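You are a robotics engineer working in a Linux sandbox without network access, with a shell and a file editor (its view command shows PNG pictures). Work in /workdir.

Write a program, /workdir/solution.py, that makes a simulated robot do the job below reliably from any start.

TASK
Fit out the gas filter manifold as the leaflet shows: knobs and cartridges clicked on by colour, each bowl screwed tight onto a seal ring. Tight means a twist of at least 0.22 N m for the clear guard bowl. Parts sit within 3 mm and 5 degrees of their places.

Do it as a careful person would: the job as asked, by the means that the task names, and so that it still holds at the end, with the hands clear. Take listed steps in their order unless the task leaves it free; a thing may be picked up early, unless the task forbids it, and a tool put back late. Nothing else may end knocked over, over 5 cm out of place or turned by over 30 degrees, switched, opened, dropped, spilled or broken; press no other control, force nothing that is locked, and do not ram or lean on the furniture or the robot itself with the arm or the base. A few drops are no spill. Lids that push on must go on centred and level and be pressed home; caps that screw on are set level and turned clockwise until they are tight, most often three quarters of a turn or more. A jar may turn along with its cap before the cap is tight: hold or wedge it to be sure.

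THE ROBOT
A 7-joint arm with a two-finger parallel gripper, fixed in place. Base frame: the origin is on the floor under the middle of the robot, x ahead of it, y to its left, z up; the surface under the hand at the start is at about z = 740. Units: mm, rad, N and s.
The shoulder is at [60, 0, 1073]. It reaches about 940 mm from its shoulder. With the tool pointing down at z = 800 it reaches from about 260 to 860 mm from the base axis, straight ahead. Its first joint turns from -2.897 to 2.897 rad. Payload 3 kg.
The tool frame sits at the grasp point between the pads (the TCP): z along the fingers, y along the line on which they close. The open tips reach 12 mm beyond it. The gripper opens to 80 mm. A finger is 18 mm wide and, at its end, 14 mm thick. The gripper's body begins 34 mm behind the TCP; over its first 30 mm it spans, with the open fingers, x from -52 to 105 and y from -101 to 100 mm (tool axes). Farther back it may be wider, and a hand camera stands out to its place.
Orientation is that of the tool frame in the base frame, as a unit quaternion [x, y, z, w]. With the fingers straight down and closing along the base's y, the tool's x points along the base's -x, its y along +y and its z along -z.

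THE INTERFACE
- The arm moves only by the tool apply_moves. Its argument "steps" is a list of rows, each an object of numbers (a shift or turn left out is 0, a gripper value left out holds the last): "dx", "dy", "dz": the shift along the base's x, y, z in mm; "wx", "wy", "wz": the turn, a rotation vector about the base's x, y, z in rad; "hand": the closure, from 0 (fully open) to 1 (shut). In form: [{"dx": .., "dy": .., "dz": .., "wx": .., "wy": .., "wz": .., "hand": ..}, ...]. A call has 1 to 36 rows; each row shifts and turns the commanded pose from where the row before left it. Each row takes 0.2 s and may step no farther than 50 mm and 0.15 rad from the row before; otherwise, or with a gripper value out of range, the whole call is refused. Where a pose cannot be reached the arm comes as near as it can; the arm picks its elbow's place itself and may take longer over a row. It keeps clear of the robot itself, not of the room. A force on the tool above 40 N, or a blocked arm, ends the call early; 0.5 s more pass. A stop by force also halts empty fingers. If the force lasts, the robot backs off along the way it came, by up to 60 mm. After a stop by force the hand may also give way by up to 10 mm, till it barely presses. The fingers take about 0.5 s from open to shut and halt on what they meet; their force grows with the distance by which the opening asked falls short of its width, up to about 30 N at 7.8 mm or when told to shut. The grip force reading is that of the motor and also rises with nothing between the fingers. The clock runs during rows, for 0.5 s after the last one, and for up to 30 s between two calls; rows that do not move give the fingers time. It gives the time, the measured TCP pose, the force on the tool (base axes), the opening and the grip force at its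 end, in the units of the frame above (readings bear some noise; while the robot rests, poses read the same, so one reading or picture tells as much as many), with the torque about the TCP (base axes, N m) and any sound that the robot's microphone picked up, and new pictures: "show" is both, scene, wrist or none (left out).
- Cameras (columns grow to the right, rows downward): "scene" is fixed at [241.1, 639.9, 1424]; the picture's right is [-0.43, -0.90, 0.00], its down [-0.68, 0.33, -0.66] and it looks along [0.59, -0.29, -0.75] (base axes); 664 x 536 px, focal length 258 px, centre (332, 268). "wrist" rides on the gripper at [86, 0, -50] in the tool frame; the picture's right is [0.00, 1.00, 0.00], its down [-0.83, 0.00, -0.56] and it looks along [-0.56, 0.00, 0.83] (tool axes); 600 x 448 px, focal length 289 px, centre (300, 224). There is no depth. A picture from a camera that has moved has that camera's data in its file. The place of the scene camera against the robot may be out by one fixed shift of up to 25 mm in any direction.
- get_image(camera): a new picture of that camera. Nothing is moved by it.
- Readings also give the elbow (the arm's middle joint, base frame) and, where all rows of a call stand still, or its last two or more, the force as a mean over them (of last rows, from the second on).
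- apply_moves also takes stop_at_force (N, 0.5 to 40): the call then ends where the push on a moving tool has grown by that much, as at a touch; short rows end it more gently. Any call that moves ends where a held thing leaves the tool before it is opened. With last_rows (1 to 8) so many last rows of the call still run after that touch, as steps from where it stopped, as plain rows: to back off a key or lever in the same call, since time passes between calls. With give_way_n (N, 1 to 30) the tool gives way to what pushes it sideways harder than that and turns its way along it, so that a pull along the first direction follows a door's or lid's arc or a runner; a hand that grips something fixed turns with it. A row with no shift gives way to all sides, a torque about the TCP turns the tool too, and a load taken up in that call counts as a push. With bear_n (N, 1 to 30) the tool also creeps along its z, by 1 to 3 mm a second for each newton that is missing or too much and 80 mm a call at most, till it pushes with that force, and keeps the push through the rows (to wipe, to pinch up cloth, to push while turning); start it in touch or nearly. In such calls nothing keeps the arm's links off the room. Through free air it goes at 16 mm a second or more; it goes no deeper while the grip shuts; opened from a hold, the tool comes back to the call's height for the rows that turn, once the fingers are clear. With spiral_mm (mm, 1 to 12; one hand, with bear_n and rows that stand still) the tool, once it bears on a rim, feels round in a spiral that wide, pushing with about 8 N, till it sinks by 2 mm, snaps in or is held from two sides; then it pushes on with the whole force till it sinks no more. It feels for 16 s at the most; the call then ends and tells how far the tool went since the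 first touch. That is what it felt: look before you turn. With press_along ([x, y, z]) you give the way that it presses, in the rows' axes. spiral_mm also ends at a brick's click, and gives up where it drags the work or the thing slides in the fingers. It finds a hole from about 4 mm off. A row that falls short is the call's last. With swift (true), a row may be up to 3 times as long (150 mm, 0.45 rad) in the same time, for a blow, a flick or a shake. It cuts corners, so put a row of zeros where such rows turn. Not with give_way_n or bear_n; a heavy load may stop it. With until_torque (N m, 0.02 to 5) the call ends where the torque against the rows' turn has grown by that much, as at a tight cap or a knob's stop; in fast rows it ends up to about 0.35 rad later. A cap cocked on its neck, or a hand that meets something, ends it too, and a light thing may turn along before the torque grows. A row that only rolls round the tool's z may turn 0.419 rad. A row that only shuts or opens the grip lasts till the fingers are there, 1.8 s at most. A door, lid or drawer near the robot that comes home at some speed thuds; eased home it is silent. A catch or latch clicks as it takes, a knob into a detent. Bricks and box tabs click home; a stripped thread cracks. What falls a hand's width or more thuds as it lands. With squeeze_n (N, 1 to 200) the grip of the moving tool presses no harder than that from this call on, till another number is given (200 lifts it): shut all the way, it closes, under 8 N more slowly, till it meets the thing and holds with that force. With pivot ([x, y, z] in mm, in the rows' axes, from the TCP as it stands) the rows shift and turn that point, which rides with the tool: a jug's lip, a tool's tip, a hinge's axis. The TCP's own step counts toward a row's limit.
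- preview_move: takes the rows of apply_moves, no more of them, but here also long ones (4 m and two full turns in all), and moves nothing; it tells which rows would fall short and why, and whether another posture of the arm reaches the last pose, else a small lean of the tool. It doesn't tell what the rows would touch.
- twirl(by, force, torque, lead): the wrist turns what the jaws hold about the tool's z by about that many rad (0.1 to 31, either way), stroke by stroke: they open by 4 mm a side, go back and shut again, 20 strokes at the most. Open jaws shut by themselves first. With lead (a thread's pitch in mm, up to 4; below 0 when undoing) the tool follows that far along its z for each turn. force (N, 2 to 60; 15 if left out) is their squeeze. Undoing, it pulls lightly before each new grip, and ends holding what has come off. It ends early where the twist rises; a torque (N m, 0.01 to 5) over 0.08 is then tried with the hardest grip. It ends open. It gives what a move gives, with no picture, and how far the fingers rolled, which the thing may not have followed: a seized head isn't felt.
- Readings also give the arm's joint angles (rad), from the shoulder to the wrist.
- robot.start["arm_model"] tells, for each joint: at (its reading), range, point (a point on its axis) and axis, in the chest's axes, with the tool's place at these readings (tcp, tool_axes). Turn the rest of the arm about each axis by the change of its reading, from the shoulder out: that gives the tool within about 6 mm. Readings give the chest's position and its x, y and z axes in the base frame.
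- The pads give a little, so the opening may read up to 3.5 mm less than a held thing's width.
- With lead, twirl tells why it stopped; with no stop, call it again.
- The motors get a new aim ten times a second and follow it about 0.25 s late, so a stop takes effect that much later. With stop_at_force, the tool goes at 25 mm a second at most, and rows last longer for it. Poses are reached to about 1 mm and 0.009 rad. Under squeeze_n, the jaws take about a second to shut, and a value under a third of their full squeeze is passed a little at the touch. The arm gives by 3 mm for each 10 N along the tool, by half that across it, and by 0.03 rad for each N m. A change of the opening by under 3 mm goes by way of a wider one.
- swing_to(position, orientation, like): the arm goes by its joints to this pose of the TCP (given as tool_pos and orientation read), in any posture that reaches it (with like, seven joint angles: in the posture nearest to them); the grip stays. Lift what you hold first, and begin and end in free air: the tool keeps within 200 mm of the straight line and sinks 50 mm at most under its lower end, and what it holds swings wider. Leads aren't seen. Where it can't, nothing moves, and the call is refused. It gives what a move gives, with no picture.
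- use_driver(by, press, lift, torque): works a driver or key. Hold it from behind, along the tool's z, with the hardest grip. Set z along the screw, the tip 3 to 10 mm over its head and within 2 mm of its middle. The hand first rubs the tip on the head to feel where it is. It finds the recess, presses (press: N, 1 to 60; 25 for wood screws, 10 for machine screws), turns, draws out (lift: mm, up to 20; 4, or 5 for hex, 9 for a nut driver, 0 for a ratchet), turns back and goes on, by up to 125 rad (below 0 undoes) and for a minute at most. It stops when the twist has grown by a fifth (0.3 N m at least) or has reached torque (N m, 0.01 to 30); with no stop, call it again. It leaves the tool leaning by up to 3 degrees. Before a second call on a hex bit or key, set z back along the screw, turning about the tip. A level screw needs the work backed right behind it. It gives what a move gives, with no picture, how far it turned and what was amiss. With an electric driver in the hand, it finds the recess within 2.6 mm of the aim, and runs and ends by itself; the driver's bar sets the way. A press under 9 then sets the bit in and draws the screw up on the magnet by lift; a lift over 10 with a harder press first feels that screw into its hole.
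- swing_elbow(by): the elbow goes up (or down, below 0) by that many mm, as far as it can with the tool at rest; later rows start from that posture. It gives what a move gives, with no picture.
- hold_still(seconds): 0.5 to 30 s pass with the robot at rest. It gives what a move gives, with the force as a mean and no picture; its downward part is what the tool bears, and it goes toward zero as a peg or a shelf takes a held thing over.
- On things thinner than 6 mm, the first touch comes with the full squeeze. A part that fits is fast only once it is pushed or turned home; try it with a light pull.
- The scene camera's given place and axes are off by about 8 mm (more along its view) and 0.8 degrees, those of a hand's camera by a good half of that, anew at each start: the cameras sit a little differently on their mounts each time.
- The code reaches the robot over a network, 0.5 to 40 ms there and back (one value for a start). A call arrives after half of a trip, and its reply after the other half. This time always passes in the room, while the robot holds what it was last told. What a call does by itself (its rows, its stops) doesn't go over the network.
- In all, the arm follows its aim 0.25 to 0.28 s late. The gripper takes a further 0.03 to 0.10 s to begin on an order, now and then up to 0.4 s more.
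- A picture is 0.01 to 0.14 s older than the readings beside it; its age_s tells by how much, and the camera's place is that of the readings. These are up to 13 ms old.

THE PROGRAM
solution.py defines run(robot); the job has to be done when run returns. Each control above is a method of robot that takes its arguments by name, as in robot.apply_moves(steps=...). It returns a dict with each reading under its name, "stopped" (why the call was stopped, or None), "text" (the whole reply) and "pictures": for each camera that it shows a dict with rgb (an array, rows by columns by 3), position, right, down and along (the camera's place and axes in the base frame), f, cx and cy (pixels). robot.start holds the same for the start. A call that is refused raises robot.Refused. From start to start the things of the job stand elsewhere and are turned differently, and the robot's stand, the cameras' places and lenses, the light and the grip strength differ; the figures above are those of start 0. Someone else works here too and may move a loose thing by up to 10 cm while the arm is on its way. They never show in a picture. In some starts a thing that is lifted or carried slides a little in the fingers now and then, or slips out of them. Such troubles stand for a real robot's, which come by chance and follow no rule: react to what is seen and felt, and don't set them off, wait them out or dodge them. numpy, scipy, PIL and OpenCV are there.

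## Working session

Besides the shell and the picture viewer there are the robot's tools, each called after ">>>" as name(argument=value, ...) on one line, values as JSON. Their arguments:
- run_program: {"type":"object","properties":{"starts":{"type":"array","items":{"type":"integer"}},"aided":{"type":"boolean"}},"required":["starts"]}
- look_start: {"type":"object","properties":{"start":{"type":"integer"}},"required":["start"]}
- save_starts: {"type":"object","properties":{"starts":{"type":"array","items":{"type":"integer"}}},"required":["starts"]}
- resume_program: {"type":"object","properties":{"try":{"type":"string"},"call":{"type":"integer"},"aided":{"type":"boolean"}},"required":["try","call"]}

Start 0 reads:
t: 0.0
tool_pos: [391.3, 77.6, 1090.2]
orientation: [0.0, 1.0, 0.0, 0.0]
contact_force: [0.3, 0.2, -0.5]
ft_torque: [0.0, 0.01, 0.0]
gripper_width: 79.9
gripper_force: 0.0
joint angles: [0.274, -0.677, -0.038, 2.648, -0.026, 1.171, 0.253]
elbow: [-67.8, -40.5, 1369.0]
chest position: [0.0, 0.0, 1073.1]
chest axes: [[1.0, 0.0004, 0.0], [-0.0004, 1.0, 0.0], [0.0, 0.0, 1.0]]
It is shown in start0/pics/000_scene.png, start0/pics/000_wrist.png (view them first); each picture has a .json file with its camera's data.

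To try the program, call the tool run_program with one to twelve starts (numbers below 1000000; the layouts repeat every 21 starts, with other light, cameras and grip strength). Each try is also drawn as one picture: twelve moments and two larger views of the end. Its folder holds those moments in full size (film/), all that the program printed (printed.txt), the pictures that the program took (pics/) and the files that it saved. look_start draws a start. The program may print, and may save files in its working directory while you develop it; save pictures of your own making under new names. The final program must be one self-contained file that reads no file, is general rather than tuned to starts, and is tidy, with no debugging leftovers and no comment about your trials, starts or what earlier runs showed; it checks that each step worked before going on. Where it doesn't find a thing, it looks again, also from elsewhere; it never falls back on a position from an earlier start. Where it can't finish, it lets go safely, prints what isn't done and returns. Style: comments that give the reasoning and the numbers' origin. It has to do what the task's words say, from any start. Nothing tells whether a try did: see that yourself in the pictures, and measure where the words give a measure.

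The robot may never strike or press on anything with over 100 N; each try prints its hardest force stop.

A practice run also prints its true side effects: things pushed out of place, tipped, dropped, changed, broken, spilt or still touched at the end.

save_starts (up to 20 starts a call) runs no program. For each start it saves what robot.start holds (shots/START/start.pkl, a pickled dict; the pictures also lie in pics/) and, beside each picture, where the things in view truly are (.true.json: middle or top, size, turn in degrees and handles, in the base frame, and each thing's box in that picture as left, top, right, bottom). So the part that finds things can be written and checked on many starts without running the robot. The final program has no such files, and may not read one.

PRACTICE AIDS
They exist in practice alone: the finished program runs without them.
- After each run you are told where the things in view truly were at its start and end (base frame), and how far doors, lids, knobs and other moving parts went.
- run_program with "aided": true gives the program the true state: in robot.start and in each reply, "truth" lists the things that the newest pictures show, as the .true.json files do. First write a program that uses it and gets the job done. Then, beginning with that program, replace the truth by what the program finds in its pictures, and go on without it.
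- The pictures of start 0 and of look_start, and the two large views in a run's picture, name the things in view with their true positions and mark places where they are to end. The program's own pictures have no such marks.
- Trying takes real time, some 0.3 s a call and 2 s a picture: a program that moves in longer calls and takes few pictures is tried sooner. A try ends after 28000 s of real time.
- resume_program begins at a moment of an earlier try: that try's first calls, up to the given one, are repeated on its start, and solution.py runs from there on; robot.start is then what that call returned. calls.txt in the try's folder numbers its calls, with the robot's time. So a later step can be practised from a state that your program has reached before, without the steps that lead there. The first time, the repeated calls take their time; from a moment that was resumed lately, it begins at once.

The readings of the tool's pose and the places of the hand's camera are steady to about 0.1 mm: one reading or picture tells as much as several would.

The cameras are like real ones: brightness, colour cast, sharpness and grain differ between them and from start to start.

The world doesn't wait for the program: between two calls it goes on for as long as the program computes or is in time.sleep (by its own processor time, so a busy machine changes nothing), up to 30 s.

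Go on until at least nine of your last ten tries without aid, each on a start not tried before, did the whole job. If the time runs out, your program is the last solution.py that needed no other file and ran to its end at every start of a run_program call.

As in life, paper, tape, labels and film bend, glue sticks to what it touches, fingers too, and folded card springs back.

```bash
cd /workdir; ls -laR . | head -50; cat start0/pics/*.json; nproc; free -g; python3 -c "import cv2, numpy, scipy; print(cv2.__version__, numpy.__version__, scipy.__version__)"; pip list 2>/dev/null
```

```text
.:
total 16
drwxr-xr-x  4 agent agent 4096 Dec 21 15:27 .
drwxr-xr-x 22 root  root  4096 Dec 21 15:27 ..
drwxr-xr-x  2 agent agent 4096 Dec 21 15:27 pics
drwxr-xr-x  3 agent agent 4096 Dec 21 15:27 start0

./pics:
total 8
drwxr-xr-x 2 agent agent 4096 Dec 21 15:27 .
drwxr-xr-x 4 agent agent 4096 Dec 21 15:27 ..

./start0:
total 12
drwxr-xr-x 3 agent agent 4096 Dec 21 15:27 .
drwxr-xr-x 4 agent agent 4096 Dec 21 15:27 ..
drwxr-xr-x 2 agent agent 4096 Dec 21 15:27 pics

./start0/pics:
total 888
drwxr-xr-x 2 agent agent   4096 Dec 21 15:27 .
drwxr-xr-x 3 agent agent   4096 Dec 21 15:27 ..
-rw-r--r-- 1 agent agent    194 Jan  1  1970 000_scene.json
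-rw-r--r-- 1 agent agent 544794 Jan  1  1970 000_scene.png
-rw-r--r-- 1 agent agent    188 Jan  1  1970 000_wrist.json
-rw-r--r-- 1 agent agent 340492 Jan  1  1970 000_wrist.png
{"position": [241.1, 639.9, 1424.0], "right": [-0.4334, -0.9012, 0.0], "down": [-0.6786, 0.3264, -0.658], "along": [0.593, -0.2852, -0.753], "f": 258.2, "cx": 332.0, "cy": 268.0, "age_s": 0.053}{"position": [305.2, 77.4, 1141.2], "right": [-0.0013, 1.0, -0.0009], "down": [0.827, 0.0016, 0.5622], "along": [0.5622, -0.0, -0.827], "f": 288.8, "cx": 300.0, "cy": 224.0, "age_s": 0.05}2
               total        used        free      shared  buff/cache   available
Mem:               3           0           3           0           0           3
Swap:              0           0           0
4.12.0 2.3.5 1.16.1
```

View /workdir/start0/pics/000_scene.png

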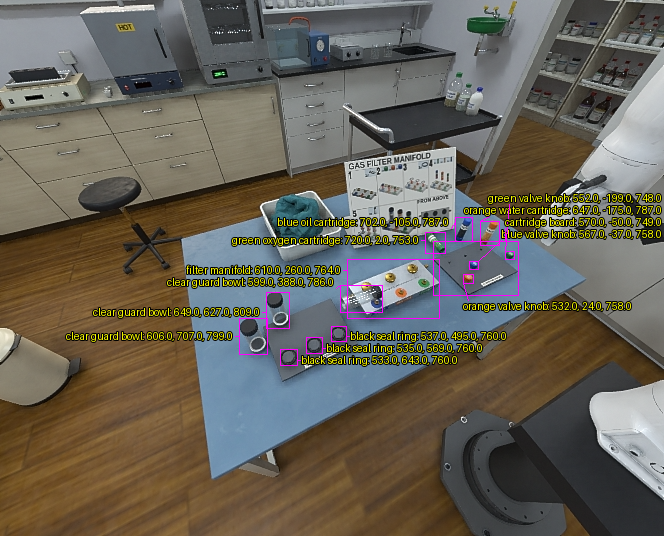

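View /workdir/start0/pics/000_wrist.png

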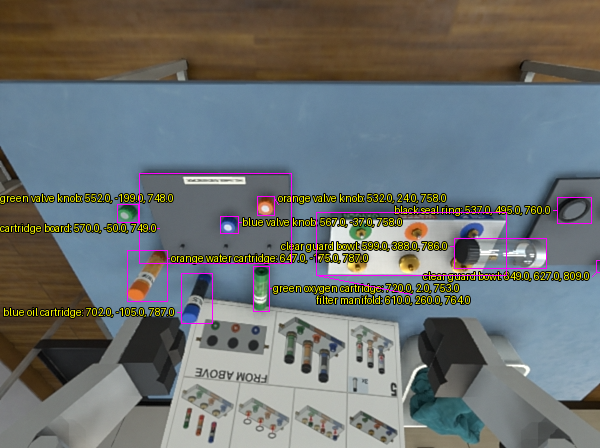

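>>> save_starts(starts=[0,1,2,3,4,5,6,7,8,9,10,11,12,13,14,15,16,17,18,19])

```text
shots/0: start.pkl, pics/000_scene.true.json, pics/000_wrist.true.json
shots/1: start.pkl, pics/000_scene.true.json, pics/000_wrist.true.json
shots/2: start.pkl, pics/000_scene.true.json, pics/000_wrist.true.json
shots/3: start.pkl, pics/000_scene.true.json, pics/000_wrist.true.json
shots/4: start.pkl, pics/000_scene.true.json, pics/000_wrist.true.json
shots/5: start.pkl, pics/000_scene.true.json, pics/000_wrist.true.json
shots/6: start.pkl, pics/000_scene.true.json, pics/000_wrist.true.json
shots/7: start.pkl, pics/000_scene.true.json, pics/000_wrist.true.json
shots/8: start.pkl, pics/000_scene.true.json, pics/000_wrist.true.json
shots/9: start.pkl, pics/000_scene.true.json, pics/000_wrist.true.json
shots/10: start.pkl, pics/000_scene.true.json, pics/000_wrist.true.json
shots/11: start.pkl, pics/000_scene.true.json, pics/000_wrist.true.json
shots/12: start.pkl, pics/000_scene.true.json, pics/000_wrist.true.json
shots/13: start.pkl, pics/000_scene.true.json, pics/000_wrist.true.json
shots/14: start.pkl, pics/000_scene.true.json, pics/000_wrist.true.json
shots/15: start.pkl, pics/000_scene.true.json, pics/000_wrist.true.json
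shots/16: start.pkl, pics/000_scene.true.json, pics/000_wrist.true.json
shots/17: start.pkl, pics/000_scene.true.json, pics/000_wrist.true.json
shots/18: start.pkl, pics/000_scene.true.json, pics/000_wrist.true.json
shots/19: start.pkl, pics/000_scene.true.json, pics/000_wrist.true.json
```

```bash
cd /workdir; ls -R . | head -80
```

```text
.:
pics
shots
start0

./pics:

./shots:
0
1
10
11
12
13
14
15
16
17
18
19
2
3
4
5
6
7
8
9

./shots/0:
pics
start.pkl

./shots/0/pics:
000_scene.json
000_scene.png
000_scene.true.json
000_wrist.json
000_wrist.png
000_wrist.true.json

./shots/1:
pics
start.pkl

./shots/1/pics:
000_scene.json
000_scene.png
000_scene.true.json
000_wrist.json
000_wrist.png
000_wrist.true.json

./shots/10:
pics
start.pkl

./shots/10/pics:
000_scene.json
000_scene.png
000_scene.true.json
000_wrist.json
000_wrist.png
000_wrist.true.json

./shots/11:
pics
start.pkl

./shots/11/pics:
000_scene.json
000_scene.png
000_scene.true.json
000_wrist.json
000_wrist.png
000_wrist.true.json

./shots/12:
pics
start.pkl
```

```bash
cd /workdir; cat shots/0/pics/000_scene.true.json; echo; cat shots/0/pics/000_wrist.true.json; echo; python3 -c "
import pickle
d=pickle.load(open('shots/0/start.pkl','rb'))
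for k,v in d.items():
    if k=='pictures':
        for c,p in v.items(): print(c,{a:(b if a!='rgb' else b.shape) for a,b in p.items()})
    else: print(k,repr(v))
"
```

```text
{"time_s": 0.0, "things": [{"name": "black seal ring", "centre": [533.0, 643.0, 760.0], "size": [43.0, 43.0, 4.0], "yaw": -89.0, "tilt": 0, "foot_top_z": [758.0, 762.0], "box": [280, 349, 297, 365]}, {"name": "black seal ring", "centre": [535.0, 569.0, 760.0], "size": [43.0, 43.0, 4.0], "yaw": -89.0, "tilt": 0, "foot_top_z": [758.0, 762.0], "box": [306, 337, 322, 353]}, {"name": "black seal ring", "centre": [537.0, 495.0, 760.0], "size": [43.0, 43.0, 4.0], "yaw": -89.0, "tilt": 0, "foot_top_z": [758.0, 762.0], "box": [331, 326, 346, 341]}, {"name": "blue valve knob", "centre": [567.0, -37.0, 758.0], "size": [25.0, 25.0, 17.0], "yaw": -105.0, "tilt": 0, "foot_top_z": [750.0, 767.0], "box": [469, 261, 478, 269]}, {"name": "blue oil cartridge", "centre": [702.0, -105.0, 787.0], "size": [26.0, 26.0, 95.0], "yaw": -155.0, "tilt": 0, "foot_top_z": [740.0, 835.0], "box": [455, 217, 472, 241]}, {"name": "clear guard bowl", "centre": [606.0, 707.0, 799.0], "size": [45.0, 45.0, 119.0], "yaw": 143.0, "tilt": 0, "foot_top_z": [740.0, 859.0], "box": [239, 318, 267, 354]}, {"name": "orange valve knob", "centre": [532.0, 24.0, 758.0], "size": [25.0, 25.0, 17.0], "yaw": -90.0, "tilt": 0, "foot_top_z": [750.0, 767.0], "box": [463, 274, 473, 283]}, {"name": "orange water cartridge", "centre": [647.0, -175.0, 787.0], "size": [26.0, 26.0, 95.0], "yaw": -163.0, "tilt": 0, "foot_top_z": [740.0, 835.0], "box": [480, 221, 499, 245]}, {"name": "clear guard bowl", "centre": [649.0, 627.0, 809.0], "size": [45.0, 45.0, 119.0], "yaw": -49.0, "tilt": 0, "foot_top_z": [750.0, 869.0], "box": [266, 292, 289, 328]}, {"name": "green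 valve knob", "centre": [552.0, -199.0, 748.0], "size": [25.0, 25.0, 17.0], "yaw": -77.0, "tilt": 0, "foot_top_z": [740.0, 757.0], "box": [505, 251, 514, 259]}, {"name": "green oxygen cartridge", "centre": [720.0, 2.0, 753.0], "size": [26.0, 26.0, 95.0], "yaw": 84.0, "tilt": 90, "foot_top_z": [737.0, 768.0], "box": [425, 232, 445, 253]}, {"name": "clear guard bowl", "centre": [599.0, 388.0, 786.0], "size": [45.0, 45.0, 119.0], "yaw": 174.0, "tilt": 89, "foot_top_z": [759.0, 813.0], "box": [340, 285, 382, 312]}, {"name": "cartridge board", "centre": [570.0, -50.0, 749.0], "size": [220.0, 170.0, 19.0], "yaw": -90.0, "tilt": 0, "foot_top_z": [740.0, 759.0], "box": [433, 241, 518, 295]}, {"name": "filter manifold", "centre": [610.0, 260.0, 764.0], "size": [310.0, 115.0, 48.0], "yaw": -90.0, "tilt": 0, "foot_top_z": [740.0, 788.0], "box": [347, 259, 439, 318]}]}
{"time_s": 0.0, "things": [{"name": "black seal ring", "centre": [533.0, 643.0, 760.0], "size": [43.0, 43.0, 4.0], "yaw": -89.0, "tilt": 0, "foot_top_z": [758.0, 762.0]}, {"name": "black seal ring", "centre": [535.0, 569.0, 760.0], "size": [43.0, 43.0, 4.0], "yaw": -89.0, "tilt": 0, "foot_top_z": [758.0, 762.0]}, {"name": "black seal ring", "centre": [537.0, 495.0, 760.0], "size": [43.0, 43.0, 4.0], "yaw": -89.0, "tilt": 0, "foot_top_z": [758.0, 762.0], "box": [557, 197, 591, 223]}, {"name": "blue valve knob", "centre": [567.0, -37.0, 758.0], "size": [25.0, 25.0, 17.0], "yaw": -105.0, "tilt": 0, "foot_top_z": [750.0, 767.0], "box": [220, 216, 238, 233]}, {"name": "blue oil cartridge", "centre": [702.0, -105.0, 787.0], "size": [26.0, 26.0, 95.0], "yaw": -155.0, "tilt": 0, "foot_top_z": [740.0, 835.0], "box": [181, 273, 212, 323]}, {"name": "clear guard bowl", "centre": [606.0, 707.0, 799.0], "size": [45.0, 45.0, 119.0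], "yaw": 143.0, "tilt": 0, "foot_top_z": [740.0, 859.0]}, {"name": "orange valve knob", "centre": [532.0, 24.0, 758.0], "size": [25.0, 25.0, 17.0], "yaw": -90.0, "tilt": 0, "foot_top_z": [750.0, 767.0], "box": [257, 196, 274, 215]}, {"name": "orange water cartridge", "centre": [647.0, -175.0, 787.0], "size": [26.0, 26.0, 95.0], "yaw": -163.0, "tilt": 0, "foot_top_z": [740.0, 835.0], "box": [127, 250, 167, 301]}, {"name": "clear guard bowl", "centre": [649.0, 627.0, 809.0], "size": [45.0, 45.0, 119.0], "yaw": -49.0, "tilt": 0, "foot_top_z": [750.0, 869.0], "box": [596, 260, 600, 272]}, {"name": "green valve knob", "centre": [552.0, -199.0, 748.0], "size": [25.0, 25.0, 17.0], "yaw": -77.0, "tilt": 0, "foot_top_z": [740.0, 757.0], "box": [117, 204, 138, 222]}, {"name": "green oxygen cartridge", "centre": [720.0, 2.0, 753.0], "size": [26.0, 26.0, 95.0], "yaw": 84.0, "tilt": 90, "foot_top_z": [737.0, 768.0], "box": [253, 266, 269, 311]}, {"name": "clear guard bowl", "centre": [599.0, 388.0, 786.0], "size": [45.0, 45.0, 119.0], "yaw": 174.0, "tilt": 89, "foot_top_z": [759.0, 813.0], "box": [454, 238, 546, 268]}, {"name": "cartridge board", "centre": [570.0, -50.0, 749.0], "size": [220.0, 170.0, 19.0], "yaw": -90.0, "tilt": 0, "foot_top_z": [740.0, 759.0], "box": [139, 173, 291, 263]}, {"name": "filter manifold", "centre": [610.0, 260.0, 764.0], "size": [310.0, 115.0, 48.0], "yaw": -90.0, "tilt": 0, "foot_top_z": [740.0, 788.0], "box": [316, 212, 506, 275]}]}
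stopped None
text 't: 0.0\ntool_pos: [391.3, 77.6, 1090.2]\norientation: [0.0, 1.0, 0.0, 0.0]\ncontact_force: [0.3, 0.2, -0.5]\nft_torque: [0.0, 0.01, 0.0]\ngripper_width: 79.9\ngripper_force: 0.0\njoint angles: [0.274, -0.677, -0.038, 2.648, -0.026, 1.171, 0.253]\nelbow: [-67.8, -40.5, 1369.0]\nchest position: [0.0, 0.0, 1073.1]\nchest axes: [[1.0, 0.0004, 0.0], [-0.0004, 1.0, 0.0], [0.0, 0.0, 1.0]]'
t 0.0
tool_pos [391.3, 77.6, 1090.2]
orientation [0.0, 1.0, 0.0, 0.0]
contact_force [0.3, 0.2, -0.5]
ft_torque [0.0, 0.01, 0.0]
gripper_width 79.9
gripper_force 0.0
joint angles [0.274, -0.677, -0.038, 2.648, -0.026, 1.171, 0.253]
elbow [-67.8, -40.5, 1369.0]
chest position [0.0, 0.0, 1073.1]
chest axes [[1.0, 0.0004, 0.0], [-0.0004, 1.0, 0.0], [0.0, 0.0, 1.0]]
scene {'position': array([ 241.1,  639.9, 1424. ]), 'right': array([-0.4334, -0.9012,  0.    ]), 'down': array([-0.6786,  0.3264, -0.658 ]), 'along': array([ 0.593 , -0.2852, -0.753 ]), 'f': 258.2, 'cx': 332.0, 'cy': 268.0, 'age_s': 0.053, 'rgb': (536, 664, 3)}
wrist {'position': array([ 305.2,   77.4, 1141.2]), 'right': array([-1.3e-03,  1.0e+00, -9.0e-04]), 'down': array([0.827 , 0.0016, 0.5622]), 'along': array([ 0.5622, -0.    , -0.827 ]), 'f': 288.8, 'cx': 300.0, 'cy': 224.0, 'age_s': 0.05, 'rgb': (448, 600, 3)}
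arm_model {'at': [0.27314, -0.67719, -0.03892, 2.64766, -0.02653, 1.17059, 0.25272], 'range': [[-2.86234, 2.86234], [-1.72788, 1.72788], [-2.86234, 2.86234], [0.10472, 3.03687], [-2.86234, 2.86234], [-0.57596, 3.12414], [-3.64774, 2.07694]], 'point': [[60.0, 0.0, 0.0], [60.0, 0.0, 0.0], [-130.6, -53.4, 246.3], [-67.9, -39.2, 297.9], [306.1, 55.3, 224.4], [306.1, 55.3, 224.4], [391.4, 77.4, 117.4]], 'axis': [[0.0, 0.0, 1.0], [-0.2698, 0.9629, 0.0], [-0.6033, -0.169, 0.7794], [-0.2404, 0.9704, 0.0244], [0.8917, 0.2307, -0.3894], [-0.2505, 0.9681, -0.0001], [0.0001, 0.0, -1.0]], 'slides': [False, False, False, False, False, False, False], 'tcp': [391.4, 77.4, 17.4], 'tool_axes': [[-1.0, -0.0003, -0.0001], [-0.0003, 1.0, 0.0], [0.0001, 0.0, -1.0]]}
```

>>> save_starts(starts=[20,21,22,23,24,25])

```text
shots/20: start.pkl, pics/000_scene.true.json, pics/000_wrist.true.json
shots/21: start.pkl, pics/000_scene.true.json, pics/000_wrist.true.json
shots/22: start.pkl, pics/000_scene.true.json, pics/000_wrist.true.json
shots/23: start.pkl, pics/000_scene.true.json, pics/000_wrist.true.json
shots/24: start.pkl, pics/000_scene.true.json, pics/000_wrist.true.json
shots/25: start.pkl, pics/000_scene.true.json, pics/000_wrist.true.json
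```

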